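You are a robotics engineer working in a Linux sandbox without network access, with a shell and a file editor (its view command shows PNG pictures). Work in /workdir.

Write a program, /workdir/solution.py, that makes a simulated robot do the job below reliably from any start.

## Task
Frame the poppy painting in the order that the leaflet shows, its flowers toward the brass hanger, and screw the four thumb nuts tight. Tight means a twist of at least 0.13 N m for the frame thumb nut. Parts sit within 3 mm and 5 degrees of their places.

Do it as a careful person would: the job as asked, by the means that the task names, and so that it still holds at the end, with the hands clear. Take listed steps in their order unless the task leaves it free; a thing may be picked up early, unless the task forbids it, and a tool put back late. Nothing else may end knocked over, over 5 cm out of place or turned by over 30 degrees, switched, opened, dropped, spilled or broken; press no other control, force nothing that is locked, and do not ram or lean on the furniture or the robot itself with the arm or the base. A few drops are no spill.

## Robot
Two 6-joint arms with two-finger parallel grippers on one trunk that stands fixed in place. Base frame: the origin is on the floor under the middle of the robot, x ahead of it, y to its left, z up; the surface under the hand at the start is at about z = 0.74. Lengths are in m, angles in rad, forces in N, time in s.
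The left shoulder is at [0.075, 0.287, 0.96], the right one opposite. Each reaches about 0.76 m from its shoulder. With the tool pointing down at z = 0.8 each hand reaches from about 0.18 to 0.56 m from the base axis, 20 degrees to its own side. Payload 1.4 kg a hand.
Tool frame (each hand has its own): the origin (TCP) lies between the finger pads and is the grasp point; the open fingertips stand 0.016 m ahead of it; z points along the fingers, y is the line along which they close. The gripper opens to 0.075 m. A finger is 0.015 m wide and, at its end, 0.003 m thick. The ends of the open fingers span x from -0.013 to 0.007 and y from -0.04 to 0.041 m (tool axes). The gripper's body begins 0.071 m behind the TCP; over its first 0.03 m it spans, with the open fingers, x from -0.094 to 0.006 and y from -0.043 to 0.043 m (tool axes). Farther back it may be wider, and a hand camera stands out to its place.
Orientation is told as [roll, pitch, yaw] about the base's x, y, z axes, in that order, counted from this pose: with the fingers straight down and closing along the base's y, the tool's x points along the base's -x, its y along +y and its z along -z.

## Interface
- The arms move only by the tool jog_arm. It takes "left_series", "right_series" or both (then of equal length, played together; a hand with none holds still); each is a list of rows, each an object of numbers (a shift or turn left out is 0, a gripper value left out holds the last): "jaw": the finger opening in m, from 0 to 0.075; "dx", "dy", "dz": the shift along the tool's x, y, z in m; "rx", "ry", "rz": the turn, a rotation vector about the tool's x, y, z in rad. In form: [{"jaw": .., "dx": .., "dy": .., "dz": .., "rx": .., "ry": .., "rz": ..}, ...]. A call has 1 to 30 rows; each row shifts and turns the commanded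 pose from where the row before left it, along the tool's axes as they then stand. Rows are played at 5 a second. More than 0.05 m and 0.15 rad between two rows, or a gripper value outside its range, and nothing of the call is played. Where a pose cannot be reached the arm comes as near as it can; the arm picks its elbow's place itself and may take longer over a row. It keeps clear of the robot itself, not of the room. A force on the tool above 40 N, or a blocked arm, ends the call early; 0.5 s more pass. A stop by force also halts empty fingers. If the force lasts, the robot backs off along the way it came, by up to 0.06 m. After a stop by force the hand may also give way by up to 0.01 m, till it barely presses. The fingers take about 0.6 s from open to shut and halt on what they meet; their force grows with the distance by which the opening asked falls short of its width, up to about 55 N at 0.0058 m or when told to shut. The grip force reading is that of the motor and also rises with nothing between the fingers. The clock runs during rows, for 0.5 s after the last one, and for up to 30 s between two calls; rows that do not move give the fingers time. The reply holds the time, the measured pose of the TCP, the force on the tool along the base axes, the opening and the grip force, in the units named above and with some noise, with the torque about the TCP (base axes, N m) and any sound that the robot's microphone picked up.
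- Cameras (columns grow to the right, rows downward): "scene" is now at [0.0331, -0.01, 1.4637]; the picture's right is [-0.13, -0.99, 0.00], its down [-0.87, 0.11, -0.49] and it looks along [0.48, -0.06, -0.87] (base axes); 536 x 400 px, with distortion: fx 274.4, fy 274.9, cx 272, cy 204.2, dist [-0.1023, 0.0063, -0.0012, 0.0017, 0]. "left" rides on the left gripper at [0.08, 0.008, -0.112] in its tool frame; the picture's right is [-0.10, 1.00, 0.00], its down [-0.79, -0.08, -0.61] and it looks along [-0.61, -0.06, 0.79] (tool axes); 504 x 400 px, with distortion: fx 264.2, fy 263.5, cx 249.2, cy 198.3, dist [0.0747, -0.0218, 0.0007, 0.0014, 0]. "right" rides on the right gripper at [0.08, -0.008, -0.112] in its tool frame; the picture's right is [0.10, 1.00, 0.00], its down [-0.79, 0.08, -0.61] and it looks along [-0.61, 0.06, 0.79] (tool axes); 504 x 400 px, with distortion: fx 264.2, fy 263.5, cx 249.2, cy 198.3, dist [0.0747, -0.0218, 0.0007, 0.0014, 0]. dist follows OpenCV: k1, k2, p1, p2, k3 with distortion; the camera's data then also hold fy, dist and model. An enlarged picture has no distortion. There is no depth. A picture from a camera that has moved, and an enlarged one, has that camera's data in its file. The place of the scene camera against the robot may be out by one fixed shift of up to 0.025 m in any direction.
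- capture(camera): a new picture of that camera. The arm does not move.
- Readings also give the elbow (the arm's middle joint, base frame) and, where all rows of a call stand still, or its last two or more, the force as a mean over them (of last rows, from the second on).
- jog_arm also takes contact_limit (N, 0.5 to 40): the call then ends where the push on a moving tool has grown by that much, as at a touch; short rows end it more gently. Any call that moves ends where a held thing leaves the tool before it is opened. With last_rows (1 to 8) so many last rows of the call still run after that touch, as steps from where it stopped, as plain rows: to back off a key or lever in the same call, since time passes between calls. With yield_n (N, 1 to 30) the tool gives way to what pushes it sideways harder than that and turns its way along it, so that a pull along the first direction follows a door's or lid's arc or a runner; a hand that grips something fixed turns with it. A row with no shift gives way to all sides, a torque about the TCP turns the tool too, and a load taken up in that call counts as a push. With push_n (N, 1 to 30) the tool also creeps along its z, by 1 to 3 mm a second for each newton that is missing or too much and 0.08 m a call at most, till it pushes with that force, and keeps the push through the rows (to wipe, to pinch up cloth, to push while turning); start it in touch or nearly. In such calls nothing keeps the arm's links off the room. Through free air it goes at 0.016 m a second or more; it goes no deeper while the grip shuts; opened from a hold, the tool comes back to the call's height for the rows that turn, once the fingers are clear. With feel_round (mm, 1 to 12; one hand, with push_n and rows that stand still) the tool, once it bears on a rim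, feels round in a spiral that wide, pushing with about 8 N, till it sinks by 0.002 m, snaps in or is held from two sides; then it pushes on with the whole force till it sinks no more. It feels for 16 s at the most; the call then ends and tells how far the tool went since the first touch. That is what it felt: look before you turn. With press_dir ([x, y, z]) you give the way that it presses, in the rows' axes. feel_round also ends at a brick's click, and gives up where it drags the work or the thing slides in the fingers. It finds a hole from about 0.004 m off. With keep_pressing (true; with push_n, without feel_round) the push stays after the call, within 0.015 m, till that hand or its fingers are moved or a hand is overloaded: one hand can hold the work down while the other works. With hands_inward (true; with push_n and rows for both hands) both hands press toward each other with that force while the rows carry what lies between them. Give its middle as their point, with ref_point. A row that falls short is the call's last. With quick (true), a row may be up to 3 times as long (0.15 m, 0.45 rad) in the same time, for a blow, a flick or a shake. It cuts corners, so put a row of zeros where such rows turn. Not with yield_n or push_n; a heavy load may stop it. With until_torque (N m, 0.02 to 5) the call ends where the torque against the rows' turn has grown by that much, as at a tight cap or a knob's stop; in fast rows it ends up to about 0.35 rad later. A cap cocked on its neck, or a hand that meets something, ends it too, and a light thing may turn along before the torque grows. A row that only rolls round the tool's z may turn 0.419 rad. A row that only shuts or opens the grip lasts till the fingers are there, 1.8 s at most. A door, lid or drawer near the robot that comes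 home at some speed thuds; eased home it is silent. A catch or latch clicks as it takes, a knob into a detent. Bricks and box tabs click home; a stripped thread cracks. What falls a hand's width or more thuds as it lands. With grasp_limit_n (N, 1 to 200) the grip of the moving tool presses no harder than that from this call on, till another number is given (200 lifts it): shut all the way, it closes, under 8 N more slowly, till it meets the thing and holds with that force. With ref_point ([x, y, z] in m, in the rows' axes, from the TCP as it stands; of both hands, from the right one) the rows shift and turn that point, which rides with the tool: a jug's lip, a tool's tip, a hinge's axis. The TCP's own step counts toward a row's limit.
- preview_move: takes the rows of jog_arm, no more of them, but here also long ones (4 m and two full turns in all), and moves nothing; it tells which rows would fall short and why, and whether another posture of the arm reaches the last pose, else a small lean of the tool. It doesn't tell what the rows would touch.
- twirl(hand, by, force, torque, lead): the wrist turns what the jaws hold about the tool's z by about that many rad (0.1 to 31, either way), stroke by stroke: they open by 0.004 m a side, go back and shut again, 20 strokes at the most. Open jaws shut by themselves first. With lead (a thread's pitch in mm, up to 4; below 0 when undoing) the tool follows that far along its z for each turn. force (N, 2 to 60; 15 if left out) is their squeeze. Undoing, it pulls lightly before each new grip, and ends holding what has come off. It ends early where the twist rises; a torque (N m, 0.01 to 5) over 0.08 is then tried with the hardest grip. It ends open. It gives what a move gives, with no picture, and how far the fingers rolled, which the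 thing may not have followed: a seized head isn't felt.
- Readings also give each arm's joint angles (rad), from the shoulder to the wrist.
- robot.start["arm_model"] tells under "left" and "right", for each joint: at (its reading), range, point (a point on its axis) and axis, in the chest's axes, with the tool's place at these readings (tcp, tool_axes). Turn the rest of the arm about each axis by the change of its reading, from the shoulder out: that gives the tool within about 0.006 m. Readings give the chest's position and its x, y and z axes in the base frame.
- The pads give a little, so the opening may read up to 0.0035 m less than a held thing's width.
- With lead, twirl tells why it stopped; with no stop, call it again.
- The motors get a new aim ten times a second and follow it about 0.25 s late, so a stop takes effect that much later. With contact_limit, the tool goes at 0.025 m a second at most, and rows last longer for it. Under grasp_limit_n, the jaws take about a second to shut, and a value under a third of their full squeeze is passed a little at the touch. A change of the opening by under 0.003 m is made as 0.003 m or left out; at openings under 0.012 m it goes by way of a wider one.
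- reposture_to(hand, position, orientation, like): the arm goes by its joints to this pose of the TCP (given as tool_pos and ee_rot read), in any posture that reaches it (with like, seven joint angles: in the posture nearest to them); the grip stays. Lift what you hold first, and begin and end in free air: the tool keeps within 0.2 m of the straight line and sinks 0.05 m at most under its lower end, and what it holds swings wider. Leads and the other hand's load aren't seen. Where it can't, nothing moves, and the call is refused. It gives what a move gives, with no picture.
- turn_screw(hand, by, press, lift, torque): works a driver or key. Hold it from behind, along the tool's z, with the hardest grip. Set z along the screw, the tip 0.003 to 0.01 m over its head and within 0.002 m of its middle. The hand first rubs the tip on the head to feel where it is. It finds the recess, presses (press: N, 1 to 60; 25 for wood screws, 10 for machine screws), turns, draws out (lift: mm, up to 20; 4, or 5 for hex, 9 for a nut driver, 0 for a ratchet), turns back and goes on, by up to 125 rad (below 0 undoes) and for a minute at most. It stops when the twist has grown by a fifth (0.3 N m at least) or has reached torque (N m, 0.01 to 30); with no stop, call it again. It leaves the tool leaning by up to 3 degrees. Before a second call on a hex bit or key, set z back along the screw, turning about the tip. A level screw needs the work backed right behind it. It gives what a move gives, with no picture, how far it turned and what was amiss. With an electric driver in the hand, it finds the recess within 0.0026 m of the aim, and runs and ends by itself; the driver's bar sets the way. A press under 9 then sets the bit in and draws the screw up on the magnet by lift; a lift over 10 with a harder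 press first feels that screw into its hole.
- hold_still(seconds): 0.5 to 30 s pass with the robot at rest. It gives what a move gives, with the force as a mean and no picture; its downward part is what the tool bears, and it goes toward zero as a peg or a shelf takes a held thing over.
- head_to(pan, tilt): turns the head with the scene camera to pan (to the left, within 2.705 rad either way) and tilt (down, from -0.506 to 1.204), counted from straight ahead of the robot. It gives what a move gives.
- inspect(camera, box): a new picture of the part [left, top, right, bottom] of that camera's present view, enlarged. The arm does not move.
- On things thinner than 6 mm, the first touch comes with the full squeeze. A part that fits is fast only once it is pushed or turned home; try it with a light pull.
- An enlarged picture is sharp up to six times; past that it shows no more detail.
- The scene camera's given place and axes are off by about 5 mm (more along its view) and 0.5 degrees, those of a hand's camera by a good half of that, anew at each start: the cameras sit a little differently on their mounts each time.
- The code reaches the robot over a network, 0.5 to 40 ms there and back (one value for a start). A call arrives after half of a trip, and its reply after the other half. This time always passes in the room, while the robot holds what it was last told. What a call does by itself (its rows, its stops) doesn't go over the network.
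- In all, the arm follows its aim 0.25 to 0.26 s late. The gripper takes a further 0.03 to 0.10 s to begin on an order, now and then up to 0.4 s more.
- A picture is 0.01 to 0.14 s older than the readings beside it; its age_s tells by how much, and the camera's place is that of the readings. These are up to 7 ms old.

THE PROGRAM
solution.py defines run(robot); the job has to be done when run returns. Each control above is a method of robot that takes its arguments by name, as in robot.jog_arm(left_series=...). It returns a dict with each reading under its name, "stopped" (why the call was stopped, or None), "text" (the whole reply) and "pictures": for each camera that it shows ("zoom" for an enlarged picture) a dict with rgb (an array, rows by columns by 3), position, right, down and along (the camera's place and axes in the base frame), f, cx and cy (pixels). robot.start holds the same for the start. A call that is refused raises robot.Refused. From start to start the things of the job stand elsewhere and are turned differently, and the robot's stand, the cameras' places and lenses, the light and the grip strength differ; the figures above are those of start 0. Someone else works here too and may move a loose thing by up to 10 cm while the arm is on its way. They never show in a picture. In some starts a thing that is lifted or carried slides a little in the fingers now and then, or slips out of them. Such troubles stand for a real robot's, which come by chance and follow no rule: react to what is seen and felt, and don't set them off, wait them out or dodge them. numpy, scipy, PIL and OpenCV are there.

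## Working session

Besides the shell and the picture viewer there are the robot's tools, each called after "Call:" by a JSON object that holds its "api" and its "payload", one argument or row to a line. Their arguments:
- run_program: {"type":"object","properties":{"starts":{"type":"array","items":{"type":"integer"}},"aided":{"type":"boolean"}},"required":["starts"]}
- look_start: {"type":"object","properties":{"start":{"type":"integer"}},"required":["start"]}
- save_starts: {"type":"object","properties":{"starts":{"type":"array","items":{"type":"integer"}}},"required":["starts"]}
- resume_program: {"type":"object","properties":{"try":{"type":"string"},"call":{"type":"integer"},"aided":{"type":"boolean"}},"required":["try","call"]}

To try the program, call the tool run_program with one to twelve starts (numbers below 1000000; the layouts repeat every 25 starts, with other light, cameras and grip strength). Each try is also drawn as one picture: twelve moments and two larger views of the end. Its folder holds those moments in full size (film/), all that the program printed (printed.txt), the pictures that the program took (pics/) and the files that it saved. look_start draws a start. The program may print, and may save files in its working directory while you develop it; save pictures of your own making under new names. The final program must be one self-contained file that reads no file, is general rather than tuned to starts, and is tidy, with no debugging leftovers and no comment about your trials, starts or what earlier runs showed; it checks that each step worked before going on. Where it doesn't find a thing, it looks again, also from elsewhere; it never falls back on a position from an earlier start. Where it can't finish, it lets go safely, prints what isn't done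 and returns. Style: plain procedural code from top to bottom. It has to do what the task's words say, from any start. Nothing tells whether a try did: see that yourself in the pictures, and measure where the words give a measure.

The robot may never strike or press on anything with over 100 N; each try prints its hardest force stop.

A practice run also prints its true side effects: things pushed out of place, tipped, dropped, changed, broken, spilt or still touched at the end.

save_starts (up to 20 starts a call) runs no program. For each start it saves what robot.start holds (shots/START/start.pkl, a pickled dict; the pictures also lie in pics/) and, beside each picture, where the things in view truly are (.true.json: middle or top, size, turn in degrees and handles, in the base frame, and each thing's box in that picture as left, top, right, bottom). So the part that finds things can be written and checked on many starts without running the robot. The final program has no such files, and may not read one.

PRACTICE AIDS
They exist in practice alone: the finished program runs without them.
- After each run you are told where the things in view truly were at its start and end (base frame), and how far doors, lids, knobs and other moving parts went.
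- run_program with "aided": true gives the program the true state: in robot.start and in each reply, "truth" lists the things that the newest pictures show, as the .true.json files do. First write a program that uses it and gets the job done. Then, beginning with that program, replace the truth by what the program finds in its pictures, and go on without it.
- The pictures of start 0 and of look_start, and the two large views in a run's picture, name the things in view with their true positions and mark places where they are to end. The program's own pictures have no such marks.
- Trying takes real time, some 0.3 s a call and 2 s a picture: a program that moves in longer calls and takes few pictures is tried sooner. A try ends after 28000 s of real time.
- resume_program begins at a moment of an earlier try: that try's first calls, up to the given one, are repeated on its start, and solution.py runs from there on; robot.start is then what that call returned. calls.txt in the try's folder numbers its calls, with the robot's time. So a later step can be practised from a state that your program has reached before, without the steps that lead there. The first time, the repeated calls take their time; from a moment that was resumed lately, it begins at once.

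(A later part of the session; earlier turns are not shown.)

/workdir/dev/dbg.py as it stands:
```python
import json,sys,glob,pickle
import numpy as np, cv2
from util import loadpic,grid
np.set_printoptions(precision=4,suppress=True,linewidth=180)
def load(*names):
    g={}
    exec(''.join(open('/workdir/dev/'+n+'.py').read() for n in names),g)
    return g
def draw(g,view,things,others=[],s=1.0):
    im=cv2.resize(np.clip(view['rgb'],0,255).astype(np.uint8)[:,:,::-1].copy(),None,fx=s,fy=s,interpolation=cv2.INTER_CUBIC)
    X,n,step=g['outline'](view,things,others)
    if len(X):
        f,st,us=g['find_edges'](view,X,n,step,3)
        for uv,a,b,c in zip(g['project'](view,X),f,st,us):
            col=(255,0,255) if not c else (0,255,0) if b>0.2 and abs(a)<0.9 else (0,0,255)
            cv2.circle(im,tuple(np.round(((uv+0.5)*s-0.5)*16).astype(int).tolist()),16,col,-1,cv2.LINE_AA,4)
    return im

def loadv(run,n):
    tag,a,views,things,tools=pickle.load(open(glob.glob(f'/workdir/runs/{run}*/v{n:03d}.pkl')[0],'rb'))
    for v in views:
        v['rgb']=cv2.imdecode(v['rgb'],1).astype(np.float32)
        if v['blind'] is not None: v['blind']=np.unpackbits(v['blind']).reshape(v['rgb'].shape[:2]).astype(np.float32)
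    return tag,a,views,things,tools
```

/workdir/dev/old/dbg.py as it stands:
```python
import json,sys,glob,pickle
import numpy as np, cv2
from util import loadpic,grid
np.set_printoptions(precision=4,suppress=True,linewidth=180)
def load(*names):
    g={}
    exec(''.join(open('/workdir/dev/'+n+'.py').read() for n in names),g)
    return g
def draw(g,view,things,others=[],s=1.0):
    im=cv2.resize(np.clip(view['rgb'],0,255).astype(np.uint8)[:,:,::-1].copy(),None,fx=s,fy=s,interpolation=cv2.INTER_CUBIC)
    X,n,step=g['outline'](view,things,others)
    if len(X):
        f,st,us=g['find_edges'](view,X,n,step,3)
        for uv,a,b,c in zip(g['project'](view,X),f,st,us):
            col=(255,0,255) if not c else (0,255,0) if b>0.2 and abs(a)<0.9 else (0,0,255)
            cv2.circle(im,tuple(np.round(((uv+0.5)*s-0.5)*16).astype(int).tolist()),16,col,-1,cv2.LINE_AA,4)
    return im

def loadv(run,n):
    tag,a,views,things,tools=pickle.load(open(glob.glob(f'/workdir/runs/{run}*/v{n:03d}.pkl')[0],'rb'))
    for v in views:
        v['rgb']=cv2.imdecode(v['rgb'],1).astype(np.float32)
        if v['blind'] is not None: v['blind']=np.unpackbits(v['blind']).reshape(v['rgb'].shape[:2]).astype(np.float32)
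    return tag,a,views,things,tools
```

```bash
cd /workdir && for r in 027 028 029 030; do for d in runs/${r}_*; do echo == $d; cut -c1-260 $d/trail.txt | head -24; done; done | head -70; cat dev/t17.py
```

```text
== runs/027_start24
[476 530s 387r] look 2.399 [-8.56  0.6   0.  ] [6.71 5.34 0.  ] contrast=2.6354 miss=[ 1.2   1.96  1.54  8.82 -5.11  4.4 ] pic=1
[478 533s 393r] look -1.44 [ -2.93 -11.41   0.  ] [10.93 -4.39  0.  ] contrast=2.0356 miss=[ 1.21 -1.01  1.55 -4.63 -7.33 -1.12] pic=2
[478 533s 393r] fit [-3.56 -4.38  7.05 -0.29] 
[480 536s 399r] look 2.399 [-0.47 -1.42  0.  ] [-0.61  1.36  0.  ] contrast=2.3166 miss=[-0.48  0.69  1.51  5.79 -1.17  1.84] pic=3
[482 539s 404r] look -1.44 [0.18 2.69 0.  ] [-2.65  0.53  0.  ] contrast=1.9941 miss=[ 1.31  1.28  1.07 -0.67 -7.48  8.64] pic=4
[482 539s 404r] fit [-0.89  0.76 -1.78  1.32] 
[484 542s 409r] look 2.399 [ 1.52 -0.49  0.  ] [-1.45 -0.66  0.  ] contrast=2.4485 miss=[ 1.92 -0.07  1.71  5.03 -3.33 -3.36] pic=5
[486 544s 414r] look -1.44 [ 1.02 -2.7   0.  ] [2.81 0.66 0.  ] contrast=2.0542 miss=[ 2.3  -0.48  1.94 -4.44 -5.85  0.32] pic=6
[486 544s 414r] fit [ 1.67 -1.69  0.92 -0.78] 
[486 544s 414r] MARK centred call 486 
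[489 548s 420r] look 0.9 [-2.29 -2.11  0.  ] [-3.08  0.48  0.  ] contrast=2.0449 miss=[-0.89 -2.74  1.47 -4.89  2.59  0.77] pic=7
[492 552s 432r] TURN 8 0.7 [0.   0.09 0.12] [5.1 1.3 0.9] 0.0201 5.9 [-0.63 -9.23 -1.33  7.93 17.2  12.  ] nut -8.0 [0.418, -0.106, 0.782] back -90.0 [0.495, -0.021, 0.763] 
[493 555s 438r] stopped right why=stopped in row 6 (right hand): the held thing left the tool; the commanded pose is now the measured one
[494 555s 438r] TURN 8 0.49999999999999994 [ 0.   -0.09  0.03] [-0.8  0.   0.2] 0.0 44.0 [0. 0. 0. 0. 0. 0.] nut -8.0 [0.416, -0.106, 0.782] back -90.0 [0.493, -0.022, 0.763] 
[496 556s 443r] TURN 8 0.29999999999999993 [ 0.04 -0.07  0.09] [-1.5  0.4  0.2] 0.0 43.9 [-4.04 -0.72 -3.44 42.1  19.64  5.33] nut -8.0 [0.416, -0.106, 0.782] back -90.0 [0.493, -0.022, 0.763] 
[498 558s 448r] TURN 8 0.09999999999999992 [ 0.11 -0.03  0.11] [-5.3 -2.7  1.4] 0.0 43.5 [-1.84 13.18  1.23 29.45 15.27  5.3 ] nut -8.0 [0.416, -0.106, 0.782] back -90.0 [0.493, -0.022, 0.763] 
[502 562s 453r] look 0.9 [-5.58  1.38  0.  ] [-2.39  5.22  0.  ] contrast=2.0224 miss=[-0.12  0.75  1.21  3.8  -0.62 -6.4 ] pic=8
[505 567s 465r] TURN 12 0.7 [0.1  0.09 0.22] [0.7 0.2 0.4] 0.0206 14.4 [  0.34 -13.58   3.04  -8.69  17.44  24.89] nut -12.0 [0.415, -0.107, 0.782] back -91.0 [0.493, -0.022, 0.763] 
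[506 569s 471r] stopped right why=stopped in row 6 (right hand): the held thing left the tool; the commanded pose is now the measured one
[507 569s 471r] TURN 12 0.49999999999999994 [0.07 0.01 0.1 ] [ 2.1 -0.1 -1.9] 0.0 0.1 [0. 0. 0. 0. 0. 0.] nut -13.0 [0.413, -0.106, 0.782] back -91.0 [0.492, -0.023, 0.763] 
[508 569s 472r] stopped right why=stopped in row 1 (right hand): the held thing left the tool; the commanded pose is now the measured one
[509 569s 473r] TURN 12 0.29999999999999993 [ 0.09 -0.02  0.09] [-2.1 -0.6 -1. ] 0.0 0.1 [0. 0. 0. 0. 0. 0.] nut -13.0 [0.413, -0.106, 0.782] back -91.0 [0.492, -0.023, 0.763] 
[511 571s 478r] TURN 12 0.09999999999999992 [ 0.09 -0.01  0.12] [ 0.4  1.6 -1.7] 0.0 0.1 [-4.97  1.15 -5.06 27.55  6.25  7.55] nut -13.0 [0.413, -0.106, 0.782] back -91.0 [0.492, -0.023, 0.763] 
[515 575s 484r] look 0.9 [-7.06  1.99  0.  ] [-2.83  6.77  0.  ] contrast=1.9044 miss=[ 1.45  0.81  1.52  5.27  2.3  -0.66] pic=9
== runs/028_start24
[476 530s 4r] look 0.0 nut [ 418.1  -115.77  793.19] in tool [ 2.16 -5.02  7.57] tips over frame [3.18 3.05] miss [ 0.79 -0.54  2.45] [ 4.9  4.3 -2.7] c=0.8194 pic=1
[479 533s 6r] look 0.0 nut [ 417.61 -116.03  792.1 ] in tool [ 0.61 -1.26 11.25] tips over frame [6.36 6.14] miss [-1.3  -0.93  0.4 ] [0.5 0.9 0.7] c=0.8806 pic=2
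[481 534s 8r] look 0.0 nut [ 417.44 -116.35  792.12] in tool [-0.57  0.61  9.25] tips over frame [3.97 4.09] miss [-0.52  1.16  1.1 ] [-4.7 -1.7  0.4] c=0.8861 pic=3
[483 535s 9r] look 0.0 nut [ 417.84 -116.3   791.95] in tool [-1.24  1.1   8.2 ] tips over frame [2.79 2.9 ] miss [-0.55  1.61  0.95] [-1.4  0.2  0.9] c=0.8778 pic=4
[485 536s 10r] look 0.0 nut [ 417.85 -116.3   791.82] in tool [-1.17  1.    7.77] tips over frame [2.39 2.51] miss [-0.74  1.51 -0.02] [ 0.4 -0.1  1.3] c=0.8778 pic=5
[487 537s 11r] look 0.0 nut [ 417.53 -116.01  792.  ] in tool [-2.21  1.31  5.53] tips over frame [-0.05  0.1 ] miss [0.01 1.53 0.73] [-1.3  0.3  1.8] c=0.8833 pic=6
[489 538s 12r] look 0.0 nut [ 417.42 -115.98  791.97] in tool [-2.22  1.21  4.61] tips over frame [-0.94 -0.79] miss [-0.1   1.4   0.15] [-0.5  0.9  1.2] c=0.8944 pic=7
[491 539s 13r] look 0.0 nut [ 417.72 -116.23  791.96] in tool [-2.43  1.23  3.84] tips over frame [-1.73 -1.61] miss [-0.39  1.68 -0.54] [0.3 1.3 1.9] c=0.8889 pic=8
[493 540s 16r] look 0.0 nut [ 417.87 -116.    791.79] in tool [-2.91  1.23  2.52] tips over frame [-3.13 -3.01] miss [-0.41  1.45 -0.47] [ 0.  -0.2  2.1] c=0.8778 pic=9
[495 541s 19r] look 0.0 nut [ 417.89 -116.2   791.47] in tool [-2.93  1.24  2.56] tips over frame [-3.1  -2.98] miss [-0.41  1.66 -1.68] [0.5 0.4 3.4] c=0.8889 pic=10
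[497 542s 23r] look 0.0 nut [ 417.98 -116.2   791.37] in tool [-2.93  1.24  2.55] tips over frame [-3.11 -2.99] miss [-0.49  1.66 -3.07] [-0.3  0.6  3.2] c=0.8972 pic=11
[499 543s 26r] look 0.0 nut [ 417.62 -115.    793.75] in tool [-3.89  2.77  4.58] tips over frame [-1.46 -1.08] miss [1.3  1.97 2.78] [ 3.8  1.4 -3.4] c=0.8889 pic=12
[499 543s 26r] MARK up call 499 
== runs/029_start24
[476 531s 5r] look 1.0 nut [ 419.47 -114.92  789.93] in tool [ 0.22 -0.5   6.6 ] tips over frame [1.88 1.48] miss [2.63 1.13 2.14] [-7.7 -2.3 -0.7] c=0.8833 pic=1
[479 534s 7r] look 1.0 nut [ 420.26 -113.96  790.03] in tool [-2.82  0.81  5.09] tips over frame [-0.54 -0.59] miss [-1.5  -0.59  3.21] [ 4.1  0.9 -0.4] c=0.9222 pic=2
[482 537s 9r] look 1.0 nut [ 419.85 -114.78  790.87] in tool [-2.   -1.99  8.6 ] tips over frame [3.1  2.98] miss [ 2.08 -0.2  -1.13] [ 4.2  1.2 -0.8] c=0.9028 pic=3
== runs/030_start24
[476 531s 4r] look 1.0 nut [ 419.72 -114.77  789.95] in tool [-0.04 -0.63  6.65] tips over frame [1.87 1.47] miss [2.63 1.13 2.14] [-7.7 -2.3 -0.7] c=0.9028 pic=1
[479 534s 6r] look 1.0 nut [ 420.26 -113.87  790.51] in tool [-3.21  1.39  5.7 ] tips over frame [-0.08 -0.09] miss [-1.45  0.24  2.27] [ 5.2  1.7 -2. ] c=0.9167 pic=2
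[482 537s 8r] look 1.0 nut [ 419.76 -114.77  790.75] in tool [-0.41 -1.91  7.85] tips over frame [2.71 2.65] miss [ 1.21 -1.51 -0.19] [ 4.7  1.3 -1.7] c=0.8889 pic=3
[483 537s 9r] open [-0.02  0.07  0.06] [ 4.7  1.3 -1.7] 0.0377 0.1 [ 1.69 -8.72 -5.43  4.06 12.79  4.87] nut -7.0 [0.419, -0.106, 0.782] back -89.0 [0.495, -0.021, 0.763] 
[483 537s 9r] MARK centred call 483 
[485 539s 14r] shut [0.07 0.01 0.07] [ 1.8 -1.   0.1] 0.0196 56.9 [ 0.49 -9.37 -4.65  3.01  7.7   3.83] nut -8.0 [0.418, -0.106, 0.782] back -90.0 [0.495, -0.021, 0.763] 
[485 539s 14r] MARK shut call 485 
[487 540s 16r] TURN 0.96 [0.03 0.09 0.18] [ 4.2  1.7 -0.7] 0.0196 56.5 [  0.75 -12.71   0.46  -0.36  12.71  25.74] nut -9.0 [0.418, -0.106, 0.782] back -90.0 [0.495, -0.021, 0.763] 
[489 541s 19r] TURN 0.92 [-0.1  -0.03  0.22] [4.6 2.7 0.3] 0.0196 56.8 [  0.39 -13.1    1.62  -1.81  13.4   27.21] nut -11.0 [0.418, -0.106, 0.782] back -90.0 [0.495, -0.021, 0.763] 
[491 542s 22r] TURN 0.88 [-0.12  0.    0.23] [ 5.4  2.1 -0.1] 0.0196 57.4 [  0.99 -11.71  -1.07   1.19  14.35  30.25] nut -13.0 [0.418, -0.106, 0.782] back -90.0 [0.495, -0.021, 0.763] 
[493 543s 24r] TURN 0.84 [0.02 0.05 0.29] [ 5.   2.1 -0.4] 0.0196 57.1 [  0.25 -12.72   0.25   0.5   14.83  31.1 ] nut -15.0 [0.418, -0.106, 0.782] back -90.0 [0.495, -0.021, 0.763] 
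[495 544s 27r] TURN 0.80 [-0.01  0.1   0.33] [ 5.9  2.  -0.9] 0.0196 57.0 [  0.79 -13.57   1.74  -1.47  16.1   35.  ] nut -17.0 [0.418, -0.106, 0.782] back -90.0 [0.495, -0.02, 0.763] 
[497 544s 30r] TURN 0.76 [-0.06  0.07  0.33] [5.2 1.9 0. ] 0.0196 57.0 [ 1.22 -8.54 -6.6   6.96 16.35 37.36] nut -20.0 [0.417, -0.105, 0.782] back -90.0 [0.495, -0.021, 0.763] 
[499 545s 33r] TURN 0.72 [-0.03  0.06  0.38] [5.5 1.  0.9] 0.0196 56.8 [ 0.76 -9.81 -4.66  3.76 19.79 46.14] nut -21.0 [0.417, -0.105, 0.782] back -91.0 [0.495, -0.021, 0.763] 
[501 546s 36r] TURN 0.68 [0.02 0.08 0.37] [4.2 1.7 1. ] 0.0196 57.2 [-0.02 -9.5  -5.09  6.05 20.77 47.58] nut -24.0 [0.416, -0.104, 0.782] back -91.0 [0.495, -0.02, 0.763] 
[503 547s 39r] TURN 0.64 [-0.15 -0.01  0.38] [ 6.8  3.4 -0.2] 0.0196 56.5 [-2.09 -7.56 -7.25  8.14 25.06 44.13] nut -26.0 [0.415, -0.101, 0.782] back -93.0 [0.496, -0.02, 0.763] 
[505 548s 43r] TURN 0.60 [-0.03 -0.12  0.35] [2.5 1.7 0.5] 0.0196 57.0 [-4.9  -8.26 -6.55  7.88 24.47 44.87] nut -28.0 [0.415, -0.1, 0.782] back -94.0 [0.497, -0.02, 0.763] 
[507 549s 46r] TURN 0.56 [-0.33 -0.01  0.34] [4.  3.7 0.8] 0.0196 57.0 [-9.1  -8.41 -7.29 15.62 25.01 36.54] nut -30.0 [0.414, -0.097, 0.782] back -96.0 [0.5, -0.021, 0.763] 
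[509 550s 49r] TURN 0.52 [-0.06 -0.14  0.39] [ 1.   0.6 -0.4] 0.0196 57.1 [ -9.8   -6.6  -10.94  20.41  26.7   39.33] nut -33.0 [0.414, -0.097, 0.782] back -97.0 [0.502, -0.022, 0.763] 
[511 551s 51r] open [ 0.05 -0.04  0.11] [ 1.4  1.6 -2. ] 0.0384 0.1 [ -8.87  -6.61 -10.99  14.89  20.58  13.42] nut -33.0 [0.414, -0.097, 0.782] back -97.0 [0.502, -0.022, 0.763] 
[512 551s 52r] look 0.5199999999999996 nut [ 415.79 -108.41  791.43] in tool [-1.38  0.37  7.41] tips over frame [2.15 1.78] miss [ 3.04 -6.32  0.09] [ 1.4  1.6 -2. ] c=0.7972 pic=4
from dbg import *
import time
from t16 import data,KIND
g=load('geo','kin','vis','ctl','plan','act','find'); LOG=[]
g['trail']=lambda *a,views=None,things=None,**k: LOG.append((a,k))
globals().update(g)
for f in sorted(glob.glob(sys.argv[1] if len(sys.argv)>1 else '/workdir/runs/031_*/survey.pkl')):
    vs,tr=data(f); t0=time.time(); W.scene=vs[0]; W.parts={}; LOG.clear()
    miss=find_parts(vs[1:]); ok=find_nuts(vs[1:],4); A=[];B=[];dy=[]
        c=[t for t in tr if KIND.get(t['name'])==p['kind']]
        if not c: continue
        t=min(c,key=lambda t:norm(np.array(t['centre'][:2])-p['T'][:2,3]))
        A.append(p['T'][:2,3]); B.append(np.array(t['centre'][:2])-(0.012*rz(np.radians(t['yaw']))[:2,1] if n=='back' else 0))
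        if p['kind']!='nut': dy.append(np.degrees(wrap(yaw_of(p['T'])-np.radians(t['yaw']),2*np.pi if n in('back','painting') else np.pi)))
    A,B=np.array(A),np.array(B); a=(A-A.mean(0))@[1,1j]; b=(B-B.mean(0))@[1,1j]; k=(a*b.conj()).sum()/(abs(b)**2).sum()
    lv=[x[0][2] for x in LOG if x[0][0]=='level']
    print(f[-13:-11],miss,ok,'shift',((A-B).mean(0)*1000).round(),'scale %.1f rot %.1f'%((abs(k)-1)*1000,np.angle(k)*1000),'res',(abs(a-k*b)*1000).round().astype(int),'yaw max %.1f'%np.abs(np.array(dy)-np.degrees(np.angle(k))).max(),'lev',(lv[0]+lv[1]).round(),lv[1].round(),'%.0fs'%(time.time()-t0))
    print('     shares',[round(x[1]['share'],2).item() for x in LOG if x[0][0]=='refit'],'spots',[round(float(x[1]['score']),2) for x in LOG if x[0][0][:4]=='spot'][4:],'leaflet %.3f'%W.room[2]['T'][0,3],W.room[2]['blocks'][0,[1,4]].round(2),'row %.3f'%np.mean([W.parts[n]['T'][0,3] for n in('back','frame','painting')]),len(W.room)-3)
```

```bash
cd /workdir/dev && cat layouts.py p4.py p10.py dbg.py; python3 - <<'E'
import json,glob
for s in range(25):
    f=glob.glob(f'/workdir/shots/{s}/pics/*scene*.true.json')
    if not f: print(s,'none'); continue
    d=json.load(open(f[0])); d=d if isinstance(d,list) else d.get('things',d)
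    print(s,[ (round(t['centre'][0],2),round(t['centre'][1],2)) for t in d if 'nut' in t['name']],[ (round(t['centre'][0],2),round(t['centre'][1],2)) for t in d if 'back' in t['name']])
E
```

```text
import json,glob,numpy as np
def things(s):
    out=[]
    for d in (s,s+25):
      for f in glob.glob(f'/workdir/shots/{d}/pics/*.true.json'):
        t=json.load(open(f)); t=t.get('things',t) if isinstance(t,dict) else t
        for x in t:
            if 'centre' in x and not any(y['name']==x['name'] and np.hypot(*(np.array(y['centre'])-x['centre'])[:2])<0.01 for y in out): out.append(x)
    return out
from p1 import *
g=load('geo','kin','vis','ctl','plan','act','find','shove','lay','nut'); g['trail']=lambda *a,**k:None; globals().update(g)
def setup(s):
    P=world(s); W.room=[dict(P.pop(k),filling=[]) for k in ('plate','wall','leaflet')]; W.parts=P; W.laid=[]; W.last='right'; W.tight=[]; W.started=[]
    W.arms={h:SimpleNamespace(model=MODEL_MEAN*0,load=None) for h in SIDE}
    return P
from p4 import *
for s in map(int,sys.argv[1:]):
    P=setup(s); B0=P['back']['T']; print(s,'back',B0[:2,3],np.degrees(yaw_of(B0)).round()); pk={}
    for name in PINCHED:
        grips=pinch_grips(name); things=obstacles(LAYERS[:LAYERS.index(name)+1]+['back'])
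        for hand in SIDE:
            t=time.time(); a=pinch_picks(hand,grips,P[name]['T'],things)[0]; able=np.nonzero(a>0.3)[0]
            pk[name,hand]=([grips[k] for k in able],a[able]); print(name,hand,len(able),'%.1fs'%(time.time()-t),end='; ')
    print()
    for dy in (-0.05,0,0.05):
      out=[]
      for yaw in range(-165,1,15):
        P['back']['T']=flat(B0[0,3],B0[1,3]+dy,0.74,np.radians(yaw)); r=[]
        for name in PINCHED:
            best=-0.9
            for hand in SIDE:
                G,a=pk[name,hand]
                for seat,pl in placings(hand,name,G,[P['back']]+W.room): best=max(best,(np.minimum(a,pl[0])-[x.cost for x in G]).max())
            r.append(best)
        out.append('%4.1f/%4.1f'%tuple(r))
      print('  %5.2f'%dy,' '.join(out))
import json,sys,glob,pickle
import numpy as np, cv2
from util import loadpic,grid
np.set_printoptions(precision=4,suppress=True,linewidth=180)
def load(*names):
    g={}
    exec(''.join(open('/workdir/dev/'+n+'.py').read() for n in names),g)
    return g
def draw(g,view,things,others=[],s=1.0):
    im=cv2.resize(np.clip(view['rgb'],0,255).astype(np.uint8)[:,:,::-1].copy(),None,fx=s,fy=s,interpolation=cv2.INTER_CUBIC)
    X,n,step=g['outline'](view,things,others)
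    if len(X):
        f,st,us=g['find_edges'](view,X,n,step,3)
        for uv,a,b,c in zip(g['project'](view,X),f,st,us):
            col=(255,0,255) if not c else (0,255,0) if b>0.2 and abs(a)<0.9 else (0,0,255)
            cv2.circle(im,tuple(np.round(((uv+0.5)*s-0.5)*16).astype(int).tolist()),16,col,-1,cv2.LINE_AA,4)
    return im

def loadv(run,n):
    tag,a,views,things,tools=pickle.load(open(glob.glob(f'/workdir/runs/{run}*/v{n:03d}.pkl')[0],'rb'))
    for v in views:
        v['rgb']=cv2.imdecode(v['rgb'],1).astype(np.float32)
        if v['blind'] is not None: v['blind']=np.unpackbits(v['blind']).reshape(v['rgb'].shape[:2]).astype(np.float32)
    return tag,a,views,things,tools
0 [(0.5, 0.23), (0.62, -0.47), (0.64, -0.18), (0.6, -0.32)] [(0.51, -0.05)]
1 [(0.48, 0.39), (0.38, -0.32), (0.32, -0.18), (0.45, -0.02), (0.55, -0.23)] [(0.43, 0.13)]
2 [(0.5, 0.2), (0.57, -0.4), (0.22, -0.29), (0.6, -0.23), (0.45, -0.49)] [(0.48, -0.04)]
3 [(0.61, 0.35), (0.48, -0.3), (0.55, -0.34), (0.62, -0.17), (0.33, -0.31)] [(0.51, 0.08)]
4 [(0.55, 0.34), (0.34, -0.34), (0.59, -0.06), (0.57, -0.3), (0.64, -0.07)] [(0.54, 0.13)]
5 [(0.55, 0.38), (0.6, -0.04), (0.61, -0.25), (0.49, -0.38), (0.53, -0.3)] [(0.52, 0.1)]
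6 [(0.58, 0.27), (0.68, -0.24), (0.46, -0.44), (0.49, -0.27), (0.51, -0.46)] [(0.59, -0.06)]
7 [(0.64, 0.35), (0.75, -0.3), (0.32, -0.29), (0.56, -0.42), (0.52, -0.25)] [(0.61, 0.09)]
8 [(0.58, 0.27), (0.71, -0.31), (0.44, -0.23), (0.45, -0.46), (0.53, -0.45)] [(0.54, -0.03)]
9 [(0.51, 0.42), (0.52, -0.09), (0.54, -0.27), (0.58, -0.38), (0.35, -0.31)] [(0.45, 0.11)]
10 [(0.57, 0.25), (0.56, -0.4), (0.46, -0.25), (0.51, -0.4), (0.66, -0.18)] [(0.57, -0.03)]
11 [(0.59, 0.28), (0.5, -0.37), (0.51, -0.44), (0.57, -0.2), (0.71, -0.53)] [(0.59, -0.02)]
12 [(0.52, 0.32), (0.39, -0.34), (0.55, -0.32), (0.66, -0.36), (0.73, -0.25)] [(0.55, 0.06)]
13 [(0.55, 0.21), (0.39, -0.28), (0.56, -0.39), (0.64, -0.36), (0.68, -0.29)] [(0.5, -0.03)]
14 [(0.6, 0.21), (0.27, -0.17), (0.27, -0.35), (0.56, -0.4), (0.69, -0.41)] [(0.52, -0.05)]
15 [(0.58, 0.34), (0.55, -0.29), (0.5, -0.27), (0.48, -0.22), (0.57, -0.36)] [(0.6, 0.09)]
16 [(0.57, 0.28), (0.41, -0.42), (0.41, -0.31), (0.47, -0.52), (0.45, -0.47)] [(0.51, -0.02)]
17 [(0.52, 0.4), (0.58, -0.04), (0.27, -0.12), (0.41, -0.35), (0.66, -0.28)] [(0.51, 0.12)]
18 [(0.52, 0.29), (0.43, -0.18), (0.49, -0.44), (0.62, -0.26), (0.55, -0.43)] [(0.48, -0.04)]
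19 [(0.57, 0.38), (0.28, -0.22), (0.77, -0.29), (0.57, -0.35), (0.42, -0.36)] [(0.54, 0.08)]
20 [(0.67, 0.38), (0.46, -0.1), (0.54, -0.24), (0.53, -0.33), (0.6, -0.29)] [(0.52, 0.09)]
21 [(0.47, 0.31), (0.44, -0.34), (0.57, -0.05), (0.65, -0.28), (0.33, -0.42)] [(0.43, 0.02)]
22 [(0.51, 0.23), (0.41, -0.45), (0.42, -0.5), (0.48, -0.51), (0.44, -0.23)] [(0.48, -0.05)]
23 [(0.45, 0.46), (0.48, -0.23), (0.42, -0.24), (0.56, -0.17), (0.55, -0.05)] [(0.46, 0.14)]
24 [(0.54, 0.26), (0.57, -0.17), (0.53, -0.4), (0.63, -0.0), (0.44, -0.4)] [(0.49, -0.02)]
```

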